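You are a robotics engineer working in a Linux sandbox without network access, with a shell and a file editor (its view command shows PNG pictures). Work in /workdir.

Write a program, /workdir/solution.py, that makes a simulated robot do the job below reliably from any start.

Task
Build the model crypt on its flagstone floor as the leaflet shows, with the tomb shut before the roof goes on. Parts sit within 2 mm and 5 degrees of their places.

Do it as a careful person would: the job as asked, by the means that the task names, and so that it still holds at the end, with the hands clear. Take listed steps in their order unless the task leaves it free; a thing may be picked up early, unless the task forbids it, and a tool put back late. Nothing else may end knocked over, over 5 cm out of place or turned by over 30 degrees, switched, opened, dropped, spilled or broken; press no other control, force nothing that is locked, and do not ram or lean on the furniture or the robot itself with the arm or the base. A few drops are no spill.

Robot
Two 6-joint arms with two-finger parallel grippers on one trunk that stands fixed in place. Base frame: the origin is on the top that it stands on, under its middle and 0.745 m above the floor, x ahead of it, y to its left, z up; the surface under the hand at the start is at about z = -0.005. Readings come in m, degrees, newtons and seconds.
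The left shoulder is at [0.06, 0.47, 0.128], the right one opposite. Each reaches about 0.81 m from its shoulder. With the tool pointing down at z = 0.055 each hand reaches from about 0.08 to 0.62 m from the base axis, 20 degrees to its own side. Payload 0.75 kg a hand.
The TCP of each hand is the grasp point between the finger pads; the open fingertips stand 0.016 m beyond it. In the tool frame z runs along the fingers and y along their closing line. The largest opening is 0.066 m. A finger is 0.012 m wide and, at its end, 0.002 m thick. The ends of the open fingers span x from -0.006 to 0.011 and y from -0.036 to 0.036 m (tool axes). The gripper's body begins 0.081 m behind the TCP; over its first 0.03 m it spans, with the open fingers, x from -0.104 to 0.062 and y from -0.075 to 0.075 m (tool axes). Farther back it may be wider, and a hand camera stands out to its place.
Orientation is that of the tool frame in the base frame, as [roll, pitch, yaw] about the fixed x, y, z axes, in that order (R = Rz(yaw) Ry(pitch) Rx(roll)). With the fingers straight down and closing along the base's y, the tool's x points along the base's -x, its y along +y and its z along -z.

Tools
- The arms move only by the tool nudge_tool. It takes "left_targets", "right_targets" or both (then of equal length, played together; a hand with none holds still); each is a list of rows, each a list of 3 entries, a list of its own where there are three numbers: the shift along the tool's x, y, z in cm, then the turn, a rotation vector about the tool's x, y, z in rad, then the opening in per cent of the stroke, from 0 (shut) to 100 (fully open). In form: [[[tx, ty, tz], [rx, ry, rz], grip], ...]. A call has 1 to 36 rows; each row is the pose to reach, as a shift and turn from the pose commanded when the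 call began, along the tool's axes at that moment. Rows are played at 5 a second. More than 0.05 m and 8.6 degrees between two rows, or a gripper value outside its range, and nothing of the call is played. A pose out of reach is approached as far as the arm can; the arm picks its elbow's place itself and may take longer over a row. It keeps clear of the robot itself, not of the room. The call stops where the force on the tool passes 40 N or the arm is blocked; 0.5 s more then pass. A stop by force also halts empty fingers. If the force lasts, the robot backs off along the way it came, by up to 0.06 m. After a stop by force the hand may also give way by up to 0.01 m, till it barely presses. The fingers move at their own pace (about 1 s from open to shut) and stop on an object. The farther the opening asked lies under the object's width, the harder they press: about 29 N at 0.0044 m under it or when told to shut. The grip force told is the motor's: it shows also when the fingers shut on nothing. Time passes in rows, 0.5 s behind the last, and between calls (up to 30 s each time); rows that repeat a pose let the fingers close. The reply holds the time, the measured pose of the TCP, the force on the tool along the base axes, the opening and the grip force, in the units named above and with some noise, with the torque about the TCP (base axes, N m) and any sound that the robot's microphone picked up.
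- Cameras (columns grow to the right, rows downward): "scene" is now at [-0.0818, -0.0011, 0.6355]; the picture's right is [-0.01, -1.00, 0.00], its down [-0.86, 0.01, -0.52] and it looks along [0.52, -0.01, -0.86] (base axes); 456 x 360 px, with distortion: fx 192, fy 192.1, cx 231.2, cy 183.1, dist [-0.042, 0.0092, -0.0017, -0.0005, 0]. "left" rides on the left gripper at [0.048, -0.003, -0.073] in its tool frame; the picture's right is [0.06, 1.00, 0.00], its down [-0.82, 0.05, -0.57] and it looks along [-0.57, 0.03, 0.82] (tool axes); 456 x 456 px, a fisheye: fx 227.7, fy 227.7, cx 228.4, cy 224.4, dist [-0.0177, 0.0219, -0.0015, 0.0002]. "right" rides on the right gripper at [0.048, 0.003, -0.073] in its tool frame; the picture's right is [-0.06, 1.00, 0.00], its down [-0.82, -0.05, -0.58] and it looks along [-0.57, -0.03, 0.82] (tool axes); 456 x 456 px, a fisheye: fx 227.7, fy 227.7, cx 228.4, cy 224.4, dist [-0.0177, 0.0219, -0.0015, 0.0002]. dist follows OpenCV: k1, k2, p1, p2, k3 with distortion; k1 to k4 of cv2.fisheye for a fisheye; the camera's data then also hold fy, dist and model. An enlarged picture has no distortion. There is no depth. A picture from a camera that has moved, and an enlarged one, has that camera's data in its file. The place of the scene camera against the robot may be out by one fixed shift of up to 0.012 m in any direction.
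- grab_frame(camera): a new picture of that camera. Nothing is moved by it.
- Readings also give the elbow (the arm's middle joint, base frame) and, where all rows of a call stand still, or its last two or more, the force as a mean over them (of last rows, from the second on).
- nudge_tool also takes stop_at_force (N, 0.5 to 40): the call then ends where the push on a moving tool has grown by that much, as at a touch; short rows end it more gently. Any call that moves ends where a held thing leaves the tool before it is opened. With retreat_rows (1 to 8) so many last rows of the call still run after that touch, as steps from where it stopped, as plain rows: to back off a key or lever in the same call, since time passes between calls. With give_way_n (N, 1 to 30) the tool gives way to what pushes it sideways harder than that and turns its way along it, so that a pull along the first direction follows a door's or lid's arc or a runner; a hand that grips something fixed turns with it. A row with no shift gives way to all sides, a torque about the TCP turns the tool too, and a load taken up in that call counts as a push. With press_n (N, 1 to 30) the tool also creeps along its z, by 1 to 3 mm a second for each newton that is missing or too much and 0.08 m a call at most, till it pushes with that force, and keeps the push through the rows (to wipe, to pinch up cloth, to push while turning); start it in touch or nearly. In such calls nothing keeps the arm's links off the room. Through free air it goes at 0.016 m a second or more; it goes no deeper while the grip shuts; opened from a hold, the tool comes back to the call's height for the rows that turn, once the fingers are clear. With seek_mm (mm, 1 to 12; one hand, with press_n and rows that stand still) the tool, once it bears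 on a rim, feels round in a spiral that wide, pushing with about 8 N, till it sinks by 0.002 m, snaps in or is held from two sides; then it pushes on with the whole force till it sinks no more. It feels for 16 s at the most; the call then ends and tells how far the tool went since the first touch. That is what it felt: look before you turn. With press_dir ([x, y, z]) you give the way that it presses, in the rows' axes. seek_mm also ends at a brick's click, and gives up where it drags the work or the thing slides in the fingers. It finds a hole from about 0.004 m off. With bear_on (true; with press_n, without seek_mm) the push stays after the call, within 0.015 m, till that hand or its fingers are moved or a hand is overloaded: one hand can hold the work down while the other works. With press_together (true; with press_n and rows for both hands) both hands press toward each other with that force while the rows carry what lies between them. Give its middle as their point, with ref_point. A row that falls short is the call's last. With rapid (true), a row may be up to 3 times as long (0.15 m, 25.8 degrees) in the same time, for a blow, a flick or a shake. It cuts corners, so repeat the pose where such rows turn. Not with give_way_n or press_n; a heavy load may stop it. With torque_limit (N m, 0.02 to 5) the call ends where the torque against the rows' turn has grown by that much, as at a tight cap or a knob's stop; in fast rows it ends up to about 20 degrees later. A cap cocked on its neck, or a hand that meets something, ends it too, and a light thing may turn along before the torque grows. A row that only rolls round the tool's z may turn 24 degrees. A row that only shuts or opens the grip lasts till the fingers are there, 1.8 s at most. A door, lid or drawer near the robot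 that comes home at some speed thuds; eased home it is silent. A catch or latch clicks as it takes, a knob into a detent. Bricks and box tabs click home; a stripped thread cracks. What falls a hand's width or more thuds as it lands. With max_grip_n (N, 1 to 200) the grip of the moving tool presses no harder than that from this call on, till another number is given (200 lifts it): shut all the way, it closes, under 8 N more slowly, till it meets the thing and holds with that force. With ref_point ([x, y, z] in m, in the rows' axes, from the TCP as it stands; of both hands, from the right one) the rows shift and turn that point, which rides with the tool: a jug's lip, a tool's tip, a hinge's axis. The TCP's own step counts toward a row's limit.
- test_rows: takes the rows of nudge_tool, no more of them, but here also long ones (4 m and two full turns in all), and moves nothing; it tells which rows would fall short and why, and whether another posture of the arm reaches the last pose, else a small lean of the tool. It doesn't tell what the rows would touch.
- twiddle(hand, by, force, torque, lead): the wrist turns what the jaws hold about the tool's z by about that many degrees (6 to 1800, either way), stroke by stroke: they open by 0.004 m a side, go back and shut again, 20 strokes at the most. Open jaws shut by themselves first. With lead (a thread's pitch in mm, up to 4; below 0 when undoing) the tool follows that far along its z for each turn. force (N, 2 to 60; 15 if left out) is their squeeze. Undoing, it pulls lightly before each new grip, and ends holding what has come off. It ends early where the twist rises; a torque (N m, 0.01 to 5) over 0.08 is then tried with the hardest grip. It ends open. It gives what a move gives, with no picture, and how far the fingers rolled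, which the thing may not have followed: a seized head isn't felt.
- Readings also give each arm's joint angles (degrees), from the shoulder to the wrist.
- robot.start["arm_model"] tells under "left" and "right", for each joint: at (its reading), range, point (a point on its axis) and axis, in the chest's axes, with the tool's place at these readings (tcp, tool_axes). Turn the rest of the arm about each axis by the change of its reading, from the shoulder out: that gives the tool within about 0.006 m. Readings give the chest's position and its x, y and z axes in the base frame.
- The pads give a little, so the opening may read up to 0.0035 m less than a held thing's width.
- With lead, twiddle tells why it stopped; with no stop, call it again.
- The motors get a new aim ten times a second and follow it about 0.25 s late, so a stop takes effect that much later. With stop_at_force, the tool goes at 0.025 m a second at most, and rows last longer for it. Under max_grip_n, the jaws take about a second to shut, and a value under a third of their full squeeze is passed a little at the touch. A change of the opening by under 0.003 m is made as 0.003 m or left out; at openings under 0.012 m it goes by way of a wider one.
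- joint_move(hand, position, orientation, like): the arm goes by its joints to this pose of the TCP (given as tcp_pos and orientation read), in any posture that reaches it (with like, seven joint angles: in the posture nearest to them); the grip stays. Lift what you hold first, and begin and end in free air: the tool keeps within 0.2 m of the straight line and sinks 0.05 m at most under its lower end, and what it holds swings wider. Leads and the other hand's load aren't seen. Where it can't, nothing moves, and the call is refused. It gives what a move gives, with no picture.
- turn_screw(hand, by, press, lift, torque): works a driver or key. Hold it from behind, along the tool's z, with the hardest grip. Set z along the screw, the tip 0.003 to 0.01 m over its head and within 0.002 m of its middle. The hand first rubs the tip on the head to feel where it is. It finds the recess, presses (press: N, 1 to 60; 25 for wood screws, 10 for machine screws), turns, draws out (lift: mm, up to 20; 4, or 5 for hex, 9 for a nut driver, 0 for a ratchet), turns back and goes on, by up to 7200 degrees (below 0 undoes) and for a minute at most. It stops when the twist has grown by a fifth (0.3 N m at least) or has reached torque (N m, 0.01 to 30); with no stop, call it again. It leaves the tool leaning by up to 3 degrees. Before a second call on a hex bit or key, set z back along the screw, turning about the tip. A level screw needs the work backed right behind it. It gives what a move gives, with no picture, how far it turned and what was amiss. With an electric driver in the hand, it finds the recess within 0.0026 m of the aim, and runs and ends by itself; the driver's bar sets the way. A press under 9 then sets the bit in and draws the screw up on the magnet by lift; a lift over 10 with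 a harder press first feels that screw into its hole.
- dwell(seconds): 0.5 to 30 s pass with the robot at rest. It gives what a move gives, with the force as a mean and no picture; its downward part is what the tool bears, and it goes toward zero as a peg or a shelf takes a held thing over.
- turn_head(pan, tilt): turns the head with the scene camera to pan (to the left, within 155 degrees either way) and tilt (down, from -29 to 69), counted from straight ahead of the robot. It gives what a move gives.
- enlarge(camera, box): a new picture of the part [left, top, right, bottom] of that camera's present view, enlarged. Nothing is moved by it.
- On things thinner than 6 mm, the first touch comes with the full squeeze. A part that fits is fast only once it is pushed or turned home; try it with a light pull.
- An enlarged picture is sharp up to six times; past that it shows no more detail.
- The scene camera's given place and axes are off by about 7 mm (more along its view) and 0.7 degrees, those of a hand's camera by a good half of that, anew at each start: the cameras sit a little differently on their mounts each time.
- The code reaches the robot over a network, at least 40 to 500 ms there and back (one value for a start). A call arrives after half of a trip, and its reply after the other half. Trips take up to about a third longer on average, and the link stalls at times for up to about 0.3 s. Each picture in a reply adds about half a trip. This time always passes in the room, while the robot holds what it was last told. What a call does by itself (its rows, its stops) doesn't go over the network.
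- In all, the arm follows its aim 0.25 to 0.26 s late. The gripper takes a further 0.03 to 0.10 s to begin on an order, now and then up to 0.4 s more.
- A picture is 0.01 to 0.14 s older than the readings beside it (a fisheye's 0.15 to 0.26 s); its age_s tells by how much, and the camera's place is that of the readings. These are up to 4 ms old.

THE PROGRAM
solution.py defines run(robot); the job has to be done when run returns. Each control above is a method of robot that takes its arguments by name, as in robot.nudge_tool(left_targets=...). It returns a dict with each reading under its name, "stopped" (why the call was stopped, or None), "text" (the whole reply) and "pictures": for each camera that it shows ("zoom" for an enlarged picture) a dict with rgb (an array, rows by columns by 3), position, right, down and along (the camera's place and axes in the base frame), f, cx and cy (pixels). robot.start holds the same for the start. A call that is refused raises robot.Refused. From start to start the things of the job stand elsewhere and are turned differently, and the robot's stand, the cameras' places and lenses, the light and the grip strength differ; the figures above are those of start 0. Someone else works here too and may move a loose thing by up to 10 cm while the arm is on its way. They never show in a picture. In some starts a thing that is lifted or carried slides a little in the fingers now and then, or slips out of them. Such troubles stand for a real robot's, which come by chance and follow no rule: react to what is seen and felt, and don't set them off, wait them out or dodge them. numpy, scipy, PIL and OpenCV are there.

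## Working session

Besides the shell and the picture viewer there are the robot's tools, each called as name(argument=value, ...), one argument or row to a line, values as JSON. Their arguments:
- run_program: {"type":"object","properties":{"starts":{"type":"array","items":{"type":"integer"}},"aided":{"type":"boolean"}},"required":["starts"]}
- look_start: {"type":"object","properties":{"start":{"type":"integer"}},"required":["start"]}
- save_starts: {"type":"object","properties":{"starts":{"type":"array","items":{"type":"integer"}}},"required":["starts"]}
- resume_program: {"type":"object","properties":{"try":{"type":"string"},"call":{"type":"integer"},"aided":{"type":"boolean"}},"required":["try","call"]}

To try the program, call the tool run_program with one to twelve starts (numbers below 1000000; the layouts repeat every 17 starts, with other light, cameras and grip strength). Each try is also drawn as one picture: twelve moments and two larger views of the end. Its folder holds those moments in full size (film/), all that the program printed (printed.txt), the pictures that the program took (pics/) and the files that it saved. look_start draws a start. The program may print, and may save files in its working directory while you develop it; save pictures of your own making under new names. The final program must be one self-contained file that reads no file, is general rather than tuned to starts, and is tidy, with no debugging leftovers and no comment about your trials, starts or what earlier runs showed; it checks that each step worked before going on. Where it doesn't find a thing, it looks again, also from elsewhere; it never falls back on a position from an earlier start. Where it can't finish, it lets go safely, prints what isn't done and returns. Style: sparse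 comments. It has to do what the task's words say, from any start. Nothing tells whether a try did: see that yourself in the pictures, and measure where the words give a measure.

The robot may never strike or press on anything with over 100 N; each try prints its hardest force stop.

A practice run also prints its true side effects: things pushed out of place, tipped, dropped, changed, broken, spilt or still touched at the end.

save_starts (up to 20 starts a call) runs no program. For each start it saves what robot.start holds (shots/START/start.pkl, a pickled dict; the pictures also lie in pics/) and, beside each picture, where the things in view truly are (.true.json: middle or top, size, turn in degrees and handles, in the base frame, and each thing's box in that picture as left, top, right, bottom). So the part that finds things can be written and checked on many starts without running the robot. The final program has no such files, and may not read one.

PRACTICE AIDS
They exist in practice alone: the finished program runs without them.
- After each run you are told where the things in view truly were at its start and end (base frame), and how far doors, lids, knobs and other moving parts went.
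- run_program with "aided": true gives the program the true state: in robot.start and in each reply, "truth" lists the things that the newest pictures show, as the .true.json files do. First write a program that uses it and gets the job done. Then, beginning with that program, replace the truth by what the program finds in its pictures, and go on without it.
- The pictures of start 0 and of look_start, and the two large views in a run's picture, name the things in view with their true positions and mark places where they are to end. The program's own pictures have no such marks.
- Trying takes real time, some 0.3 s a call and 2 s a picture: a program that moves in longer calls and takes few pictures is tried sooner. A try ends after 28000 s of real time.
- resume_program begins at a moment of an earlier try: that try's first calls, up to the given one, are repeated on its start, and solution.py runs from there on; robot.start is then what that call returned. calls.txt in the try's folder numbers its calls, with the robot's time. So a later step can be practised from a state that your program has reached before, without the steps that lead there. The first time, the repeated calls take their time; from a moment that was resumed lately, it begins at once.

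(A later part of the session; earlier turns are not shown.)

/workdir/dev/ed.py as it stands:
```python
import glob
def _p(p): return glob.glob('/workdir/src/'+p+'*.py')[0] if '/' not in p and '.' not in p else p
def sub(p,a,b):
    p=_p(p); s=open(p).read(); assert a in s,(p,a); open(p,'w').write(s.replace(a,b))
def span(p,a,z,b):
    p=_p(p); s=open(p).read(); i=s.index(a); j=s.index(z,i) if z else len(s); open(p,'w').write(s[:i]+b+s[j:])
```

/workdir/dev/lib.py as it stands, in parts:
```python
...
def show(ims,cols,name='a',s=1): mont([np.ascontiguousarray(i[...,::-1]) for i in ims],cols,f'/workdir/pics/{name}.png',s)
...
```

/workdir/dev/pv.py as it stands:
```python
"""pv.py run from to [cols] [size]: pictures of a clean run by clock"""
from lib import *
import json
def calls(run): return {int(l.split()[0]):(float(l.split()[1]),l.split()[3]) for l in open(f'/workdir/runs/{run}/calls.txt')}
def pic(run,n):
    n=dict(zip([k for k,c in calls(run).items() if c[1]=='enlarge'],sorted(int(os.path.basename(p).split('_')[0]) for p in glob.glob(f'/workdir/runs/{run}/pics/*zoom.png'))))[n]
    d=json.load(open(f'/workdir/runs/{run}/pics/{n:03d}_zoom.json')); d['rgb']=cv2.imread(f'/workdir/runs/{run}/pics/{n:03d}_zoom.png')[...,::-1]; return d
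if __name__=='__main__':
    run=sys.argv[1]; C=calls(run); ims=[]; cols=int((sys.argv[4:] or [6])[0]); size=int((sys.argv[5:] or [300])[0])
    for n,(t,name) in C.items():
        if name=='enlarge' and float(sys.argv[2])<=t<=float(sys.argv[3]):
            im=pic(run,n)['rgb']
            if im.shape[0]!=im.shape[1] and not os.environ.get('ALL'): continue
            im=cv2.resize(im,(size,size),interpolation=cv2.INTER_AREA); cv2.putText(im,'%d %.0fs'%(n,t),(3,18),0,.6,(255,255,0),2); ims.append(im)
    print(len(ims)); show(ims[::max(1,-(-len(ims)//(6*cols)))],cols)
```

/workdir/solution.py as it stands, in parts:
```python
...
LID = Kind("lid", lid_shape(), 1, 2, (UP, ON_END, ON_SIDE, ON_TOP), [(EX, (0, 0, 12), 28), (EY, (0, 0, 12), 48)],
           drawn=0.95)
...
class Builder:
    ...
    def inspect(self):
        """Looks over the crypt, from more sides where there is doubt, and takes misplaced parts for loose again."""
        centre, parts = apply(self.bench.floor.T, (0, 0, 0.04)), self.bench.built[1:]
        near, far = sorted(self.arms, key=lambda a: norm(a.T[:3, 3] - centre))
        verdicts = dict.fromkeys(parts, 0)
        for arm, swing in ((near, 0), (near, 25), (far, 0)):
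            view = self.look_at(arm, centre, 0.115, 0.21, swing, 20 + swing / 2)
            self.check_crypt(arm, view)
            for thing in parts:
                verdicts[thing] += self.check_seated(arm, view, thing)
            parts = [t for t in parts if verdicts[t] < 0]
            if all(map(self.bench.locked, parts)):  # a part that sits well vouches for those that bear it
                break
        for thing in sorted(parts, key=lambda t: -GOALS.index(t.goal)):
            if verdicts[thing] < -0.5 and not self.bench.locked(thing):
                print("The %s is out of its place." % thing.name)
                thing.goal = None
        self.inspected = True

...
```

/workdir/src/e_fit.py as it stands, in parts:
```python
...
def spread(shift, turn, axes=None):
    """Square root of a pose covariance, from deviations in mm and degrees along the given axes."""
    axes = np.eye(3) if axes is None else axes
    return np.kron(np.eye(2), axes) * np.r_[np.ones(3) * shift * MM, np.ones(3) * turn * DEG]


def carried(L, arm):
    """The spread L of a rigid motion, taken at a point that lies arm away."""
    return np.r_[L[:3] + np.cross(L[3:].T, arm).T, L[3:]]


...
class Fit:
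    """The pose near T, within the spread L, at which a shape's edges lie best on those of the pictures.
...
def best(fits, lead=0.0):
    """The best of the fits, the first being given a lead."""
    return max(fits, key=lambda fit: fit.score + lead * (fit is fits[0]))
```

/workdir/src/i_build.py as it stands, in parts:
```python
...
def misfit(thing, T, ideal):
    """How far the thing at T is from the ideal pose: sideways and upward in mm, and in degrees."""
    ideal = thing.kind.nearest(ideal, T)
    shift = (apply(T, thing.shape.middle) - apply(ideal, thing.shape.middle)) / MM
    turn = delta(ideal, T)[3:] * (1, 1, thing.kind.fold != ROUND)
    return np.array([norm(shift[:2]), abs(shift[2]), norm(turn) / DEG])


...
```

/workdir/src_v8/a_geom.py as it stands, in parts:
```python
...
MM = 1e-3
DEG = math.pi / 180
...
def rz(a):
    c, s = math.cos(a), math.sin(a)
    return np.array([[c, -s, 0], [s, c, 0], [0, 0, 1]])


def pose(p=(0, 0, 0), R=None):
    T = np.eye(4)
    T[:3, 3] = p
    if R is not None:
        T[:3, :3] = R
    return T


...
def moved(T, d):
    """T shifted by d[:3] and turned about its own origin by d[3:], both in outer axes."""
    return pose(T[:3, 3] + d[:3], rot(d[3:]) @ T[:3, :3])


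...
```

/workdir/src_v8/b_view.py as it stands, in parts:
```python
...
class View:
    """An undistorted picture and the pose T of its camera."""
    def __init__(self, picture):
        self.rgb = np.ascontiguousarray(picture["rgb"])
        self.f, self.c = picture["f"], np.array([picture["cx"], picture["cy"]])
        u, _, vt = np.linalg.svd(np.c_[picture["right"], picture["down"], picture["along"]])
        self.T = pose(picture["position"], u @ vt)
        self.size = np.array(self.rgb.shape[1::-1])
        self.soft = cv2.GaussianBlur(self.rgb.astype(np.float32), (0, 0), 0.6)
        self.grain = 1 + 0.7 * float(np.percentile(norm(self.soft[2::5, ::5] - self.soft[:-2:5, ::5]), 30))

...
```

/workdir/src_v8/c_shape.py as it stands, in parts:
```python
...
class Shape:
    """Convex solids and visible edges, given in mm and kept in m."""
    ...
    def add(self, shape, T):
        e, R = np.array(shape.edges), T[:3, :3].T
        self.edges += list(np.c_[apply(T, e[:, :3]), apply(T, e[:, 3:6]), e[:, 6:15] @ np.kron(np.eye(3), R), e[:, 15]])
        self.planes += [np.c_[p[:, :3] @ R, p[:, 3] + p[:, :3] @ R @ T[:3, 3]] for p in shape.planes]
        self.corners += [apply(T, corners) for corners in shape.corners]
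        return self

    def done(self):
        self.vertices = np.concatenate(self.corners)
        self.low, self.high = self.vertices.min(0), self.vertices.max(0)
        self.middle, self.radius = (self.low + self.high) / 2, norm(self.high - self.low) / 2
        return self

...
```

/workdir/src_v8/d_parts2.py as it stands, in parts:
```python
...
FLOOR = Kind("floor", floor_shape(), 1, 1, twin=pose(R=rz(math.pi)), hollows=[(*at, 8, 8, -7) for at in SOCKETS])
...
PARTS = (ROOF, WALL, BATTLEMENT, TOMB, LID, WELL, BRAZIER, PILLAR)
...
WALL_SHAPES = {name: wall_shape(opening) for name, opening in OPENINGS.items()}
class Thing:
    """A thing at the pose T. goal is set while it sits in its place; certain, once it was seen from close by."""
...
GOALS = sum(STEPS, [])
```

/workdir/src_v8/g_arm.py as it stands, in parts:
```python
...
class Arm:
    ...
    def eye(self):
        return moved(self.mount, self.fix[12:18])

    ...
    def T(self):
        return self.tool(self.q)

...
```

```bash
cd /workdir/dev && python3 - <<'EOF'
from ed import *
sub('i_','''            parts = [t for t in parts if verdicts[t] < 0]
''','''            parts = [t for t in parts if verdicts[t] < 0 or t.kind is LID and not verdicts[t]]
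''')
EOF
cd /workdir && cat src/[a-i]*.py | grep -v '#dev' > solution.py && python3 dev/unused.py solution.py; grep -n '.\{121,\}' solution.py; diff dev/final_045.py solution.py; python3 -c "import solution"; cp solution.py dev/final_047.py; head -40 solution.py
```

```text
def run
undefined set()
696a697,709
> def lacks_gold(view, thing, T, cover):
>     """Whether the thing is the lid, and its gold lozenge should show at T but does not."""
>     eye = view.T[:3, 3]
>     if thing.kind is not LID or unit(eye - T[:3, 3]) @ T[:3, 2] < 0.55:
>         return False
>     spots = LID.shape.spots[LID.shape.spots[:, 2] > LID.shape.high[2] - 0.1 * MM]
>     pts = apply(T, spots[:, PLACE])
>     shown = view.holds(view.project(pts)) & ~covered(eye, pts, cover)
>     warm = np.log(sample(view.soft, view.project(pts)) + 5) @ (1, 0, -1)
>     gold, stone = (warm[shown & (spots[:, COLOUR] == COLOURS.index(name))] for name in ("gold", "stone"))
>     return min(len(gold), len(stone)) > 10 and np.median(gold) < np.median(stone) + 0.22
> 
> 
698c711
<     """The share of the lines within the thing's outline at T that are its own."""
---
>     """The share of the lines within the thing's outline at T that are its own, halved for a lid without its gold."""
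708c721,722
<     return min((weight @ own + 5) / (weight @ (own | inside) + 5) / thing.kind.drawn, 1)
---
>     share = (weight @ own + 5) / (weight @ (own | inside) + 5)
>     return min(share / thing.kind.drawn, 1) / (1 + lacks_gold(view, thing, T, cover))
2114c2128
<         """A part is gone if the edges show that it should hide."""
---
>         """A part is gone if the edges show that it should hide, and the lid also if its gold does not show."""
2119c2133,2134
<         if hidden @ edges.support(np.zeros(6), 1.0).max(1) > 0.38 * (hidden.sum() + 10):
---
>         bare = hidden @ edges.support(np.zeros(6), 1.0).max(1) > 0.38 * (hidden.sum() + 10)
>         if bare or lacks_gold(view, thing, thing.T, self.cover(arm, thing)):
2152c2167
<             parts = [t for t in parts if verdicts[t] < 0]
---
>             parts = [t for t in parts if verdicts[t] < 0 or t.kind is LID and not verdicts[t]]
"""Builds the model crypt.

Things are found by fitting the edges of their shapes to pictures, and each arm is calibrated on the crypt's floor.
Every grasp and insertion is checked with the cameras. After a setback the bench is surveyed afresh, and the next
move is planned from what lies there. Poses are 4 x 4 matrices, in m and rad unless said otherwise.
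"""
import collections
import contextlib
import functools
import itertools
import math

import cv2
import numpy as np
from numpy.linalg import inv
from scipy.optimize import linear_sum_assignment
from scipy.spatial import cKDTree
from scipy.spatial.transform import Rotation

MM = 1e-3
DEG = math.pi / 180
EX, EY, EZ = np.eye(3)


class Trouble(Exception):
    """A step did not work out."""


# ---------------------------------------------------------------- geometry

def rot(v):
    return cv2.Rodrigues(np.asarray(v, float))[0]


def rotvec(R):
    w = np.array([R[2, 1] - R[1, 2], R[0, 2] - R[2, 0], R[1, 0] - R[0, 1]]) / 2
    s, c = math.sqrt(w @ w), (R[0, 0] + R[1, 1] + R[2, 2] - 1) / 2
    if c < -0.99:
        return Rotation.from_matrix(R).as_rotvec()
    return w * (math.atan2(s, c) / s) if s > 1e-12 else w
```

run_program(
  starts=[162,163,164,166,167,168,169,170,171,172],
)

```text
start 162: the program ran to its end; ended at 804 s after 571 calls; force stops 0; side effects: none; picture: runs/047_start162/film.png
truly, at the start (base frame, m): crypt floor middle [0.32, 0.026, 0.017], turned -93.0 degrees; crypt pillar middle [0.148, 0.128, 0.01], turned -122.0 degrees; crypt pillar middle [0.2, 0.278, 0.044], turned -95.0 degrees; crypt pillar middle [0.204, -0.061, 0.044], turned -156.0 degrees; crypt pillar middle [0.287, 0.173, 0.044], turned 179.0 degrees; crypt pillar middle [0.291, 0.263, 0.051], turned -93.0 degrees; crypt pillar middle [0.173, 0.165, 0.035], turned 106.0 degrees; plain wall middle [0.472, 0.233, 0.042], turned -93.0 degrees; window wall middle [0.318, -0.189, 0.042], turned -93.0 degrees; window wall middle [0.422, 0.236, 0.042], turned -93.0 degrees; plain wall middle [0.268, -0.186, 0.042], turned -93.0 degrees; barred wall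 middle [0.373, 0.239, 0.042], turned -93.0 degrees; door wall middle [0.219, -0.183, 0.042], turned -93.0 degrees; stone tomb middle [0.325, 0.414, 0.019], turned -77.0 degrees; tomb lid middle [0.438, 0.34, 0.018], turned 111.0 degrees; stone well middle [0.245, 0.424, 0.02], turned 108.0 degrees
truly, at the end (base frame, m): crypt floor middle [0.321, 0.026, 0.017], turned -93.0 degrees; crypt pillar middle [0.361, -0.056, 0.052], turned 87.0 degrees; crypt pillar middle [0.29, 0.108, 0.052], turned -93.0 degrees; crypt pillar middle [0.281, -0.052, 0.052], turned 176.0 degrees; crypt pillar middle [0.366, 0.024, 0.052], turned 177.0 degrees; crypt pillar middle [0.37, 0.104, 0.052], turned 177.0 degrees; crypt pillar middle [0.286, 0.028, 0.052], turned 87.0 degrees; plain wall middle [0.368, 0.064, 0.052], turned -93.0 degrees; window wall middle [0.363, -0.015, 0.052], turned -93.0 degrees; window wall middle [0.331, 0.106, 0.052], turned -3.0 degrees; plain wall middle [0.322, -0.054, 0.052], turned 177.0 degrees; barred wall middle [0.288, 0.069, 0.052], turned -93.0 degrees; door wall middle [0.284, -0.012, 0.052], turned -93.0 degrees; stone tomb middle [0.328, 0.066, 0.031], turned -94.0 degrees; tomb lid middle [0.328, 0.065, 0.044], turned 86.0 degrees; stone well middle [0.323, -0.014, 0.032], turned 163.0 degrees
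The crypt is built.

start 163: the program ran to its end; ended at 1148 s after 621 calls; force stops 0; side effects: none; picture: runs/047_start163/film.png
truly, at the start (base frame, m): crypt floor middle [0.373, 0.018, 0.015], turned 170.0 degrees; crypt pillar middle [0.142, 0.128, 0.008], turned -172.0 degrees; crypt pillar middle [0.197, -0.06, 0.042], turned 163.0 degrees; crypt pillar middle [0.202, -0.004, 0.042], turned 129.0 degrees; crypt pillar middle [0.115, 0.076, 0.008], turned 3.0 degrees; crypt pillar middle [0.121, 0.206, 0.008], turned -82.0 degrees; crypt pillar middle [0.136, 0.177, 0.008], turned 174.0 degrees; plain wall middle [0.455, 0.194, 0.04], turned -89.0 degrees; window wall middle [0.332, -0.238, 0.04], turned -89.0 degrees; window wall middle [0.405, 0.193, 0.04], turned -89.0 degrees; plain wall middle [0.282, -0.239, 0.04], turned -89.0 degrees; barred wall middle [0.355, 0.192, 0.04], turned -89.0 degrees; door wall middle [0.232, -0.24, 0.04], turned -89.0 degrees; stone tomb middle [0.312, 0.326, 0.017], turned -89.0 degrees; tomb lid middle [0.426, 0.32, 0.016], turned -143.0 degrees; stone well middle [0.05, 0.274, 0.009], turned -98.0 degrees
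truly, at the end (base frame, m): crypt floor middle [0.374, 0.018, 0.015], turned 170.0 degrees; crypt pillar middle [0.301, 0.066, 0.05], turned -10.0 degrees; crypt pillar middle [0.366, -0.026, 0.05], turned 170.0 degrees; crypt pillar middle [0.287, -0.013, 0.05], turned 170.0 degrees; crypt pillar middle [0.445, -0.039, 0.05], turned -100.0 degrees; crypt pillar middle [0.459, 0.039, 0.05], turned 80.0 degrees; crypt pillar middle [0.38, 0.053, 0.05], turned -10.0 degrees; plain wall middle [0.294, 0.026, 0.05], turned -100.0 degrees; window wall middle [0.327, -0.02, 0.05], turned 171.0 degrees; plain wall middle [0.405, -0.032, 0.05], turned 170.0 degrees; barred wall middle [0.419, 0.046, 0.05], turned -10.0 degrees; door wall middle [0.341, 0.059, 0.05], turned -10.0 degrees; stone tomb middle [0.413, 0.006, 0.029], turned 170.0 degrees; tomb lid middle [0.413, 0.006, 0.042], turned 170.0 degrees; stone well middle [0.333, 0.02, 0.03], turned -69.0 degrees; crypt roof middle [0.413, 0.006, 0.097], turned -10.0 degrees
The crypt is built.

start 164: the program ran to its end; ended at 800 s after 516 calls; force stops 0; side effects: none; picture: runs/047_start164/film.png
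truly, at the start (base frame, m): crypt floor middle [0.342, 0.019, 0.011], turned -87.0 degrees; crypt pillar middle [0.125, 0.254, 0.004], turned 84.0 degrees; crypt pillar middle [0.148, 0.163, 0.004], turned -104.0 degrees; crypt pillar middle [0.233, 0.04, 0.038], turned -9.0 degrees; crypt pillar middle [0.193, 0.275, 0.038], turned 174.0 degrees; crypt pillar middle [0.209, 0.096, 0.038], turned -100.0 degrees; crypt pillar middle [0.213, -0.006, 0.038], turned 34.0 degrees; plain wall middle [0.469, 0.242, 0.036], turned -87.0 degrees; window wall middle [0.365, -0.195, 0.036], turned -87.0 degrees; window wall middle [0.419, 0.239, 0.036], turned -87.0 degrees; plain wall middle [0.315, -0.198, 0.036], turned -87.0 degrees; barred wall middle [0.369, 0.236, 0.036], turned -87.0 degrees; door wall middle [0.265, -0.201, 0.036], turned -87.0 degrees; stone tomb middle [0.337, 0.341, 0.013], turned -153.0 degrees; tomb lid middle [0.389, 0.411, 0.013], turned 87.0 degrees; stone well middle [0.05, 0.316, 0.005], turned 99.0 degrees
truly, at the end (base frame, m): crypt floor middle [0.343, 0.019, 0.011], turned -87.0 degrees; crypt pillar middle [0.387, 0.022, 0.046], turned -88.0 degrees; crypt pillar middle [0.313, -0.063, 0.046], turned 94.0 degrees; crypt pillar middle [0.307, 0.017, 0.046], turned 4.0 degrees; crypt pillar middle [0.383, 0.101, 0.046], turned -177.0 degrees; crypt pillar middle [0.303, 0.097, 0.046], turned -87.0 degrees; crypt pillar middle [0.392, -0.058, 0.046], turned 93.0 degrees; plain wall middle [0.385, 0.061, 0.046], turned -86.0 degrees; window wall middle [0.39, -0.018, 0.046], turned -86.0 degrees; window wall middle [0.342, 0.099, 0.046], turned 3.0 degrees; plain wall middle [0.353, -0.06, 0.046], turned -177.0 degrees; barred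 wall middle [0.305, 0.057, 0.046], turned -87.0 degrees; door wall middle [0.31, -0.023, 0.046], turned -87.0 degrees; stone tomb middle [0.345, 0.058, 0.025], turned -87.0 degrees; tomb lid middle [0.345, 0.058, 0.039], turned 93.0 degrees; stone well middle [0.351, -0.022, 0.026], turned -118.0 degrees
The crypt is built.

start 166: the program ran to its end; ended at 926 s after 606 calls; force stops 0; side effects: none; picture: runs/047_start166/film.png
truly, at the start (base frame, m): crypt floor middle [0.316, -0.089, 0.007], turned -6.0 degrees; crypt pillar middle [0.213, 0.229, 0.042], turned -90.0 degrees; crypt pillar middle [0.121, -0.028, 0.0], turned -162.0 degrees; crypt pillar middle [0.193, 0.085, 0.035], turned -106.0 degrees; crypt pillar middle [0.157, 0.128, 0.026], turned 132.0 degrees; crypt pillar middle [0.168, 0.177, 0.013], turned 0.0 degrees; crypt pillar middle [0.267, 0.125, 0.042], turned -90.0 degrees; plain wall middle [0.45, 0.156, 0.032], turned -90.0 degrees; window wall middle [0.318, -0.273, 0.032], turned -90.0 degrees; window wall middle [0.4, 0.157, 0.032], turned -90.0 degrees; plain wall middle [0.268, -0.273, 0.032], turned -90.0 degrees; barred wall middle [0.35, 0.157, 0.032], turned -90.0 degrees; door wall middle [0.218, -0.273, 0.032], turned -90.0 degrees; stone tomb middle [0.305, 0.302, 0.009], turned -128.0 degrees; tomb lid middle [0.474, 0.337, 0.009], turned -44.0 degrees; stone well middle [0.117, 0.231, 0.001], turned -96.0 degrees
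truly, at the end (base frame, m): crypt floor middle [0.316, -0.089, 0.007], turned -6.0 degrees; crypt pillar middle [0.241, -0.036, 0.043], turned -96.0 degrees; crypt pillar middle [0.392, -0.132, 0.043], turned 174.0 degrees; crypt pillar middle [0.4, -0.053, 0.043], turned -96.0 degrees; crypt pillar middle [0.233, -0.115, 0.043], turned 84.0 degrees; crypt pillar middle [0.321, -0.044, 0.043], turned -97.0 degrees; crypt pillar middle [0.312, -0.124, 0.043], turned -97.0 degrees; plain wall middle [0.396, -0.092, 0.042], turned -96.0 degrees; window wall middle [0.36, -0.048, 0.042], turned 175.0 degrees; window wall middle [0.237, -0.075, 0.042], turned -96.0 degrees; barred wall middle [0.273, -0.119, 0.042], turned 174.0 degrees; door wall middle [0.352, -0.128, 0.042], turned 174.0 degrees; stone tomb middle [0.277, -0.08, 0.021], turned 174.0 degrees; tomb lid middle [0.277, -0.081, 0.035], turned 174.0 degrees; stone well middle [0.357, -0.089, 0.022], turned -21.0 degrees; crypt roof middle [0.277, -0.079, 0.089], turned -6.0 degrees
The crypt is built.

start 167: the program ran to its end; ended at 1012 s after 733 calls; force stops 0; side effects: none; picture: runs/047_start167/film.png
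truly, at the start (base frame, m): crypt floor middle [0.427, 0.025, 0.015], turned -174.0 degrees; crypt pillar middle [0.151, 0.138, 0.008], turned -23.0 degrees; crypt pillar middle [0.223, 0.002, 0.017], turned -154.0 degrees; crypt pillar middle [0.351, 0.25, 0.03], turned 0.0 degrees; crypt pillar middle [0.227, 0.038, 0.042], turned 73.0 degrees; crypt pillar middle [0.291, -0.006, 0.017], turned -170.0 degrees; crypt pillar middle [0.284, 0.098, 0.017], turned 43.0 degrees; plain wall middle [0.479, 0.206, 0.04], turned -90.0 degrees; window wall middle [0.35, -0.224, 0.04], turned -90.0 degrees; window wall middle [0.429, 0.206, 0.04], turned -90.0 degrees; plain wall middle [0.3, -0.224, 0.04], turned -90.0 degrees; barred wall middle [0.379, 0.206, 0.04], turned -90.0 degrees; door wall middle [0.25, -0.224, 0.04], turned -90.0 degrees; stone tomb middle [0.326, 0.366, 0.017], turned 70.0 degrees; tomb lid middle [0.45, 0.359, 0.016], turned 138.0 degrees; stone well middle [0.127, 0.306, 0.009], turned -144.0 degrees
truly, at the end (base frame, m): crypt floor middle [0.427, 0.025, 0.015], turned -173.0 degrees; crypt pillar middle [0.511, -0.011, 0.05], turned 97.0 degrees; crypt pillar middle [0.353, -0.029, 0.05], turned 6.0 degrees; crypt pillar middle [0.502, 0.068, 0.05], turned 7.0 degrees; crypt pillar middle [0.423, 0.06, 0.05], turned 97.0 degrees; crypt pillar middle [0.344, 0.051, 0.05], turned -84.0 degrees; crypt pillar middle [0.432, -0.02, 0.05], turned -173.0 degrees; plain wall middle [0.348, 0.011, 0.05], turned -83.0 degrees; window wall middle [0.392, -0.024, 0.05], turned -174.0 degrees; plain wall middle [0.471, -0.015, 0.05], turned 6.0 degrees; barred wall middle [0.462, 0.064, 0.05], turned -174.0 degrees; door wall middle [0.383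, 0.055, 0.05], turned -174.0 degrees; stone tomb middle [0.468, 0.024, 0.029], turned 7.0 degrees; stone well middle [0.388, 0.015, 0.03], turned -24.0 degrees; crypt roof middle [0.467, 0.025, 0.097], turned -174.0 degrees; crypt parapet middle [0.463, 0.065, 0.096], turned 6.0 degrees
Looking again: the pillar is not where it was
The crypt is built.

start 168: the program ran to its end; ended at 986 s after 627 calls; force stops 0; side effects: none; picture: runs/047_start168/film.png
truly, at the start (base frame, m): crypt floor middle [0.333, -0.102, 0.009], turned -8.0 degrees; crypt pillar middle [0.136, 0.103, 0.002], turned 146.0 degrees; crypt pillar middle [0.267, 0.014, 0.036], turned -95.0 degrees; crypt pillar middle [0.132, 0.054, 0.002], turned -44.0 degrees; crypt pillar middle [0.194, -0.005, 0.036], turned -104.0 degrees; crypt pillar middle [0.165, 0.16, 0.027], turned 77.0 degrees; crypt pillar middle [0.132, -0.163, 0.002], turned 115.0 degrees; plain wall middle [0.46, 0.138, 0.034], turned -92.0 degrees; window wall middle [0.314, -0.287, 0.034], turned -92.0 degrees; window wall middle [0.41, 0.14, 0.034], turned -92.0 degrees; plain wall middle [0.264, -0.285, 0.034], turned -92.0 degrees; barred wall middle [0.36, 0.141, 0.034], turned -92.0 degrees; door wall middle [0.214, -0.284, 0.034], turned -92.0 degrees; stone tomb middle [0.325, 0.278, 0.011], turned -92.0 degrees; tomb lid middle [0.396, 0.239, 0.01], turned -165.0 degrees; stone well middle [0.196, 0.316, 0.012], turned -19.0 degrees
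truly, at the end (base frame, m): crypt floor middle [0.333, -0.102, 0.009], turned -8.0 degrees; crypt pillar middle [0.418, -0.068, 0.044], turned -98.0 degrees; crypt pillar middle [0.339, -0.057, 0.044], turned -98.0 degrees; crypt pillar middle [0.249, -0.126, 0.044], turned -6.0 degrees; crypt pillar middle [0.328, -0.136, 0.044], turned -98.0 degrees; crypt pillar middle [0.26, -0.046, 0.044], turned 83.0 degrees; crypt pillar middle [0.408, -0.147, 0.044], turned -7.0 degrees; plain wall middle [0.413, -0.108, 0.044], turned -97.0 degrees; window wall middle [0.378, -0.062, 0.044], turned 172.0 degrees; window wall middle [0.254, -0.085, 0.044], turned -98.0 degrees; barred wall middle [0.289, -0.13, 0.044], turned 172.0 degrees; door wall middle [0.368, -0.141, 0.044], turned 173.0 degrees; stone tomb middle [0.294, -0.092, 0.023], turned 172.0 degrees; tomb lid middle [0.295, -0.092, 0.036], turned 172.0 degrees; stone well middle [0.374, -0.102, 0.024], turned 53.0 degrees; crypt roof middle [0.294, -0.091, 0.091], turned -8.0 degrees
Looking again: the tomb is not between the fingers
The crypt is built.

start 169: the program ran to its end; ended at 922 s after 652 calls; force stops 0; side effects: none; picture: runs/047_start169/film.png
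truly, at the start (base frame, m): crypt floor middle [0.393, -0.037, 0.013], turned -90.0 degrees; crypt pillar middle [0.22, 0.018, 0.041], turned -50.0 degrees; crypt pillar middle [0.199, -0.048, 0.041], turned -170.0 degrees; crypt pillar middle [0.124, 0.039, 0.006], turned 71.0 degrees; crypt pillar middle [0.26, 0.248, 0.048], turned -87.0 degrees; crypt pillar middle [0.213, 0.1, 0.041], turned -154.0 degrees; crypt pillar middle [0.275, 0.05, 0.041], turned 74.0 degrees; plain wall middle [0.446, 0.185, 0.038], turned -87.0 degrees; window wall middle [0.337, -0.251, 0.038], turned -87.0 degrees; window wall middle [0.396, 0.183, 0.038], turned -87.0 degrees; plain wall middle [0.287, -0.253, 0.038], turned -87.0 degrees; barred wall middle [0.346, 0.18, 0.038], turned -87.0 degrees; door wall middle [0.237, -0.255, 0.038], turned -87.0 degrees; stone tomb middle [0.3, 0.313, 0.015], turned -87.0 degrees; tomb lid middle [0.401, 0.319, 0.015], turned 150.0 degrees; stone well middle [0.117, 0.149, 0.007], turned 171.0 degrees
truly, at the end (base frame, m): crypt floor middle [0.393, -0.037, 0.013], turned -90.0 degrees; crypt pillar middle [0.438, -0.117, 0.049], turned -90.0 degrees; crypt pillar middle [0.358, -0.118, 0.049], turned 90.0 degrees; crypt pillar middle [0.358, -0.037, 0.049], turned 0.0 degrees; crypt pillar middle [0.358, 0.043, 0.049], turned -180.0 degrees; crypt pillar middle [0.438, 0.043, 0.049], turned -90.0 degrees; crypt pillar middle [0.438, -0.037, 0.049], turned 90.0 degrees; plain wall middle [0.438, 0.003, 0.048], turned -90.0 degrees; window wall middle [0.439, -0.077, 0.048], turned -90.0 degrees; window wall middle [0.397, 0.043, 0.048], turned -180.0 degrees; plain wall middle [0.398, -0.117, 0.048], turned -180.0 degrees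; barred wall middle [0.358, 0.002, 0.048], turned -90.0 degrees; door wall middle [0.359, -0.077, 0.048], turned -90.0 degrees; stone tomb middle [0.399, 0.002, 0.027], turned 90.0 degrees; tomb lid middle [0.399, 0.002, 0.041], turned 90.0 degrees; stone well middle [0.399, -0.077, 0.028], turned 135.0 degrees
Looking again: the brazier is not where it was
The crypt is built.

start 170: the program ran to its end; ended at 917 s after 568 calls; force stops 0; side effects: none; picture: runs/047_start170/film.png
truly, at the start (base frame, m): crypt floor middle [0.428, 0.026, 0.015], turned 89.0 degrees; crypt pillar middle [0.286, 0.022, 0.042], turned 66.0 degrees; crypt pillar middle [0.143, 0.215, 0.008], turned -32.0 degrees; crypt pillar middle [0.24, -0.036, 0.042], turned -88.0 degrees; crypt pillar middle [0.282, 0.321, 0.049], turned -88.0 degrees; crypt pillar middle [0.24, 0.136, 0.017], turned 36.0 degrees; crypt pillar middle [0.184, 0.104, 0.033], turned 97.0 degrees; plain wall middle [0.467, 0.255, 0.04], turned -88.0 degrees; window wall middle [0.351, -0.179, 0.04], turned -88.0 degrees; window wall middle [0.418, 0.254, 0.04], turned -88.0 degrees; plain wall middle [0.301, -0.18, 0.04], turned -88.0 degrees; barred wall middle [0.368, 0.252, 0.04], turned -88.0 degrees; door wall middle [0.251, -0.182, 0.04], turned -88.0 degrees; stone tomb middle [0.323, 0.386, 0.017], turned -88.0 degrees; tomb lid middle [0.47, 0.43, 0.017], turned -170.0 degrees; stone well middle [0.099, 0.324, 0.009], turned 124.0 degrees
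truly, at the end (base frame, m): crypt floor middle [0.428, 0.026, 0.015], turned 89.0 degrees; crypt pillar middle [0.383, 0.027, 0.05], turned 89.0 degrees; crypt pillar middle [0.463, 0.025, 0.05], turned 89.0 degrees; crypt pillar middle [0.381, -0.053, 0.05], turned -91.0 degrees; crypt pillar middle [0.465, 0.104, 0.05], turned -91.0 degrees; crypt pillar middle [0.461, -0.055, 0.05], turned -91.0 degrees; crypt pillar middle [0.385, 0.107, 0.05], turned 89.0 degrees; plain wall middle [0.425, 0.106, 0.05], turned -2.0 degrees; window wall middle [0.421, -0.054, 0.05], turned 179.0 degrees; window wall middle [0.384, 0.067, 0.05], turned -91.0 degrees; plain wall middle [0.382, -0.014, 0.05], turned 89.0 degrees; barred wall middle [0.462, -0.016, 0.05], turned -91.0 degrees; door wall middle [0.464, 0.064, 0.05], turned -92.0 degrees; stone tomb middle [0.422, -0.015, 0.029], turned 89.0 degrees; tomb lid middle [0.423, -0.015, 0.043], turned -91.0 degrees; stone well middle [0.424, 0.066, 0.03], turned 74.0 degrees
The crypt is built.

start 171: the program ran to its end; ended at 1149 s after 668 calls; force stops 0; side effects: none; picture: runs/047_start171/film.png
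truly, at the start (base frame, m): crypt floor middle [0.4, 0.037, 0.009], turned 175.0 degrees; crypt pillar middle [0.173, 0.158, 0.028], turned 29.0 degrees; crypt pillar middle [0.177, 0.294, 0.028], turned -71.0 degrees; crypt pillar middle [0.139, 0.19, 0.002], turned -53.0 degrees; crypt pillar middle [0.283, 0.328, 0.044], turned -91.0 degrees; crypt pillar middle [0.256, 0.161, 0.037], turned 33.0 degrees; crypt pillar middle [0.221, 0.095, 0.037], turned 101.0 degrees; plain wall middle [0.465, 0.252, 0.034], turned -91.0 degrees; window wall middle [0.325, -0.175, 0.034], turned -91.0 degrees; window wall middle [0.415, 0.253, 0.034], turned -91.0 degrees; plain wall middle [0.275, -0.173, 0.034], turned -91.0 degrees; barred wall middle [0.365, 0.255, 0.034], turned -91.0 degrees; door wall middle [0.225, -0.172, 0.034], turned -91.0 degrees; stone tomb middle [0.319, 0.408, 0.011], turned -68.0 degrees; tomb lid middle [0.46, 0.387, 0.011], turned -15.0 degrees; stone well middle [0.208, 0.4, 0.012], turned -24.0 degrees
truly, at the end (base frame, m): crypt floor middle [0.4, 0.036, 0.009], turned 175.0 degrees; crypt pillar middle [0.397, -0.008, 0.045], turned -5.0 degrees; crypt pillar middle [0.324, 0.078, 0.045], turned -95.0 degrees; crypt pillar middle [0.317, -0.002, 0.045], turned 85.0 degrees; crypt pillar middle [0.403, 0.072, 0.045], turned 176.0 degrees; crypt pillar middle [0.483, 0.065, 0.045], turned 87.0 degrees; crypt pillar middle [0.477, -0.015, 0.045], turned 85.0 degrees; plain wall middle [0.436, -0.011, 0.044], turned 175.0 degrees; window wall middle [0.357, -0.005, 0.044], turned 175.0 degrees; window wall middle [0.48, 0.025, 0.044], turned -95.0 degrees; plain wall middle [0.32, 0.039, 0.044], turned -95.0 degrees; barred wall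 middle [0.443, 0.068, 0.044], turned -5.0 degrees; door wall middle [0.364, 0.075, 0.044], turned -5.0 degrees; stone tomb middle [0.44, 0.028, 0.023], turned 175.0 degrees; tomb lid middle [0.441, 0.028, 0.037], turned 175.0 degrees; stone well middle [0.36, 0.034, 0.024], turned -110.0 degrees
Looking again: the pillar is not where it was
The crypt is built.

start 172: the program ran to its end; ended at 1002 s after 592 calls; force stops 0; side effects: none; picture: runs/047_start172/film.png
truly, at the start (base frame, m): crypt floor middle [0.414, -0.023, 0.009], turned -8.0 degrees; crypt pillar middle [0.139, 0.236, 0.002], turned -72.0 degrees; crypt pillar middle [0.199, 0.13, 0.037], turned 177.0 degrees; crypt pillar middle [0.301, 0.094, 0.037], turned -28.0 degrees; crypt pillar middle [0.213, 0.045, 0.037], turned -125.0 degrees; crypt pillar middle [0.322, 0.113, 0.011], turned -109.0 degrees; crypt pillar middle [0.239, 0.147, 0.037], turned -15.0 degrees; plain wall middle [0.464, 0.241, 0.034], turned -85.0 degrees; window wall middle [0.374, -0.199, 0.034], turned -85.0 degrees; window wall middle [0.414, 0.236, 0.034], turned -85.0 degrees; plain wall middle [0.324, -0.204, 0.034], turned -85.0 degrees; barred wall middle [0.364, 0.231, 0.034], turned -85.0 degrees; door wall middle [0.274, -0.209, 0.034], turned -85.0 degrees; stone tomb middle [0.312, 0.362, 0.011], turned -85.0 degrees; tomb lid middle [0.412, 0.373, 0.011], turned -37.0 degrees; stone well middle [0.093, 0.272, 0.003], turned 106.0 degrees
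truly, at the end (base frame, m): crypt floor middle [0.414, -0.023, 0.009], turned -8.0 degrees; crypt pillar middle [0.5, 0.01, 0.045], turned 82.0 degrees; crypt pillar middle [0.42, 0.021, 0.045], turned 83.0 degrees; crypt pillar middle [0.489, -0.069, 0.045], turned -8.0 degrees; crypt pillar middle [0.409, -0.058, 0.045], turned -98.0 degrees; crypt pillar middle [0.33, -0.047, 0.045], turned -8.0 degrees; crypt pillar middle [0.341, 0.033, 0.045], turned -8.0 degrees; plain wall middle [0.38, 0.027, 0.044], turned -8.0 degrees; window wall middle [0.335, -0.007, 0.044], turned -98.0 degrees; window wall middle [0.46, 0.016, 0.044], turned -9.0 degrees; plain wall middle [0.494, -0.03, 0.044], turned 82.0 degrees; barred wall middle [0.37, -0.053, 0.044], turned 172.0 degrees; door wall middle [0.449, -0.063, 0.044], turned 172.0 degrees; stone tomb middle [0.375, -0.013, 0.023], turned 172.0 degrees; tomb lid middle [0.375, -0.013, 0.037], turned 173.0 degrees; stone well middle [0.455, -0.024, 0.024], turned 67.0 degrees
Looking again: the roof is not where it was
The crypt is built.
```

```bash
cd /workdir/dev && cat ends.py && python3 ends.py 047; cp -r ../src ../src_v9; ls ../runs/047_start162/film
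```

```text
from lib import *
ims=[]
for r in sorted(glob.glob('/workdir/runs/%s*'%sys.argv[1])):
    f=sorted(glob.glob(r+'/pics/*.png'),key=lambda p:int(os.path.basename(p).split('_')[0]))[-1]
    im=cv2.resize(cv2.imread(f)[...,::-1],(400,400),interpolation=cv2.INTER_AREA); cv2.putText(im,r[-3:],(3,22),0,.8,(255,255,0),2); ims.append(im)
show(ims,5)
00_0s.png
01_47s.png
02_92s.png
03_120s.png
04_156s.png
05_199s.png
06_266s.png
07_332s.png
08_413s.png
09_519s.png
10_674s.png
11_804s.png
```

View /workdir/pics/a.png

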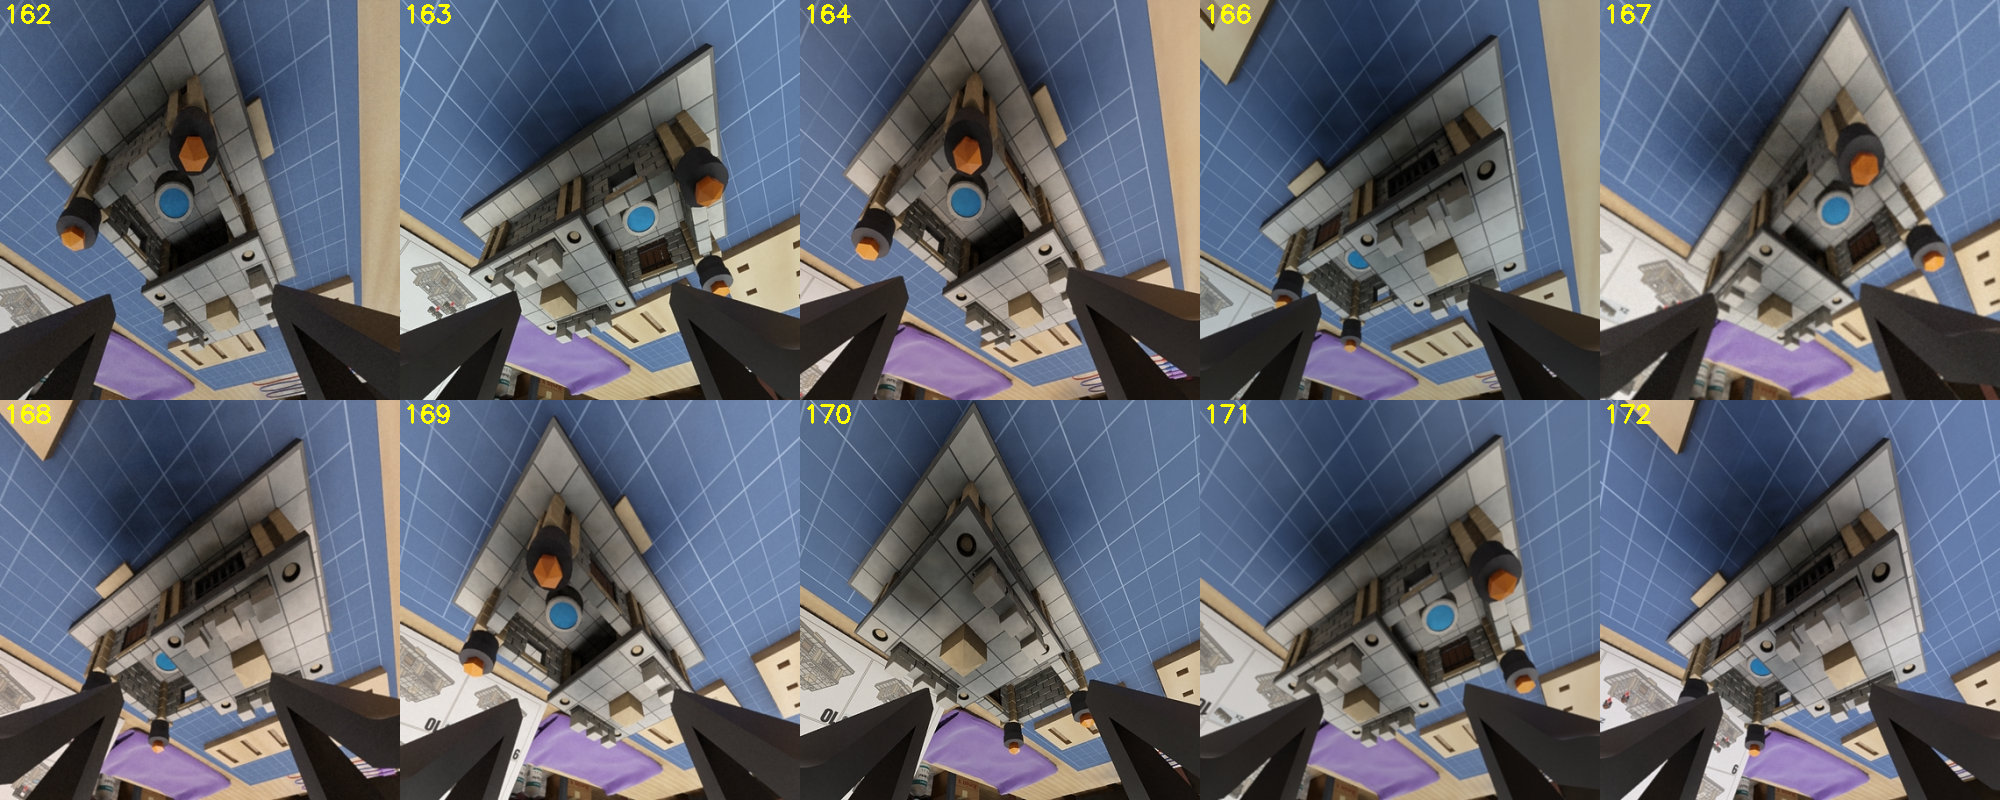

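```bash
cd /workdir/dev && cat > t42.py <<'EOF'
from pv import *
from multiprocessing import Pool
FL={162:(.321,.026,.017,-93),163:(.374,.018,.015,170),164:(.343,.019,.011,-87),166:(.316,-.089,.007,-6),167:(.427,.025,.015,-173.5),168:(.333,-.102,.009,-8),169:(.393,-.037,.013,-90),170:(.428,.026,.015,89),171:(.4,.036,.009,175),172:(.414,-.023,.009,-8)}
K={k.name:k for k in PARTS}
def sh(g): return WALL_SHAPES.get(g.name) or K[g.name].shape
base=Shape().add(FLOOR.shape,np.eye(4))
for g in GOALS: base.add(sh(g),g.T)
base.done()
def one(s):
    run='047_start%d'%s; n=[k for k,c in calls(run).items() if c[1]=='enlarge'][-1]; v=View(pic(run,n))
    x,y,z,a=FL[s]; T=pose((x,y,z),rz(a*DEG))@pose((0,.005,.008)); rng=np.random.default_rng(0)
    L=carried(spread(4,1.2),T[:3,3]-v.T[:3,3])
    fit=best([Fit(base,moved(T,2.2*L@rng.normal(size=6)),L,[(v,())]) for _ in range(40)])
    fit=best([Fit(base,fit.T,spread(k,k/3),[(v,())]) for k in (2,5,10)]); F=fit.T
    out=[]
    for g in GOALS[-5:]:
        cover=[(FLOOR.shape,F,-1.5*MM)]+[(sh(o),F@o.T,-1.5*MM*(o.name=='roof')) for o in GOALS if o is not g]
        t=Thing(K[g.name],F@g.T); f=Fit(t.shape,t.T,carried(spread(1.5,2),-t.T[:3,:3]@t.shape.middle),[(v,cover)],even=True)
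        out.append('%s %.2f [%.1f %.1f %.1f]'%(g.name[:4],f.score,*misfit(t,f.T,t.T)))
    return '%d %.2f  '%(s,fit.score)+' | '.join(out)
with Pool(5) as p: print('\n'.join(p.map(one,FL)))
EOF
timeout 500 python3 t42.py; python3 - <<'EOF'
from pv import *
run='047_start167'; ims=[]
for n,(t,name) in calls(run).items():
    if name=='enlarge' and t>600:
        d=pic(run,n)
        if d['rgb'].shape[0]==d['rgb'].shape[1] and 0.22<d['position'][2]<.33 and abs(d['position'][1])<.2:
            im=cv2.resize(d['rgb'],(500,500)); cv2.putText(im,'%d %.0fs'%(n,t),(3,18),0,.6,(255,255,0),2); ims.append(im)
print(len(ims)); show(ims[-6:],3)
EOF
```

```text
162 0.50  roof 0.53 [0.7 0.7 0.3] | batt 0.45 [0.1 0.1 1.1] | batt 0.55 [0.5 0.0 1.3] | braz 0.55 [0.6 0.2 0.3] | braz 0.75 [0.5 0.4 0.2]
163 0.52  roof 0.61 [0.4 0.4 0.3] | batt 0.52 [0.3 0.2 0.4] | batt 0.56 [0.3 0.2 0.9] | braz 0.70 [0.6 0.5 0.6] | braz 0.64 [1.1 0.5 0.6]
164 0.49  roof 0.52 [0.7 0.6 0.1] | batt 0.33 [0.5 0.2 0.5] | batt 0.57 [0.5 0.0 1.4] | braz 0.56 [0.5 0.4 0.2] | braz 0.71 [0.4 0.2 0.2]
166 0.50  roof 0.65 [0.4 0.7 0.3] | batt 0.58 [0.8 0.8 2.7] | batt 0.44 [1.0 0.3 0.9] | braz 0.62 [0.8 0.7 0.1] | braz 0.63 [0.9 1.0 0.3]
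167 0.42  roof 0.46 [0.4 0.4 0.4] | batt 0.47 [0.4 0.3 0.3] | batt 0.41 [0.4 0.2 1.5] | braz 0.66 [0.7 0.6 0.9] | braz 0.56 [0.3 0.2 0.3]
168 0.50  roof 0.63 [0.5 0.7 0.2] | batt 0.58 [0.8 0.3 2.4] | batt 0.39 [0.4 0.8 1.0] | braz 0.33 [0.7 0.3 0.6] | braz 0.73 [0.4 0.4 0.1]
169 0.50  roof 0.53 [0.1 0.4 0.3] | batt 0.35 [0.4 0.1 0.9] | batt 0.52 [0.1 0.0 0.7] | braz 0.56 [0.6 1.1 0.1] | braz 0.75 [0.8 0.6 0.2]
170 0.57  roof 0.68 [0.1 0.2 0.6] | batt 0.53 [0.3 0.3 0.8] | batt 0.60 [0.7 0.4 2.0] | braz 0.77 [0.5 0.5 0.2] | braz 0.45 [0.6 0.8 0.2]
171 0.48  roof 0.52 [1.3 1.3 0.2] | batt 0.53 [0.8 0.2 0.7] | batt 0.50 [0.3 0.1 0.7] | braz 0.71 [0.4 0.2 0.8] | braz 0.66 [0.4 0.2 0.6]
172 0.51  roof 0.65 [0.3 0.6 0.1] | batt 0.62 [0.5 0.6 1.3] | batt 0.42 [0.8 0.3 0.7] | braz 0.49 [0.8 0.6 0.2] | braz 0.72 [0.8 0.9 0.2]
9
```

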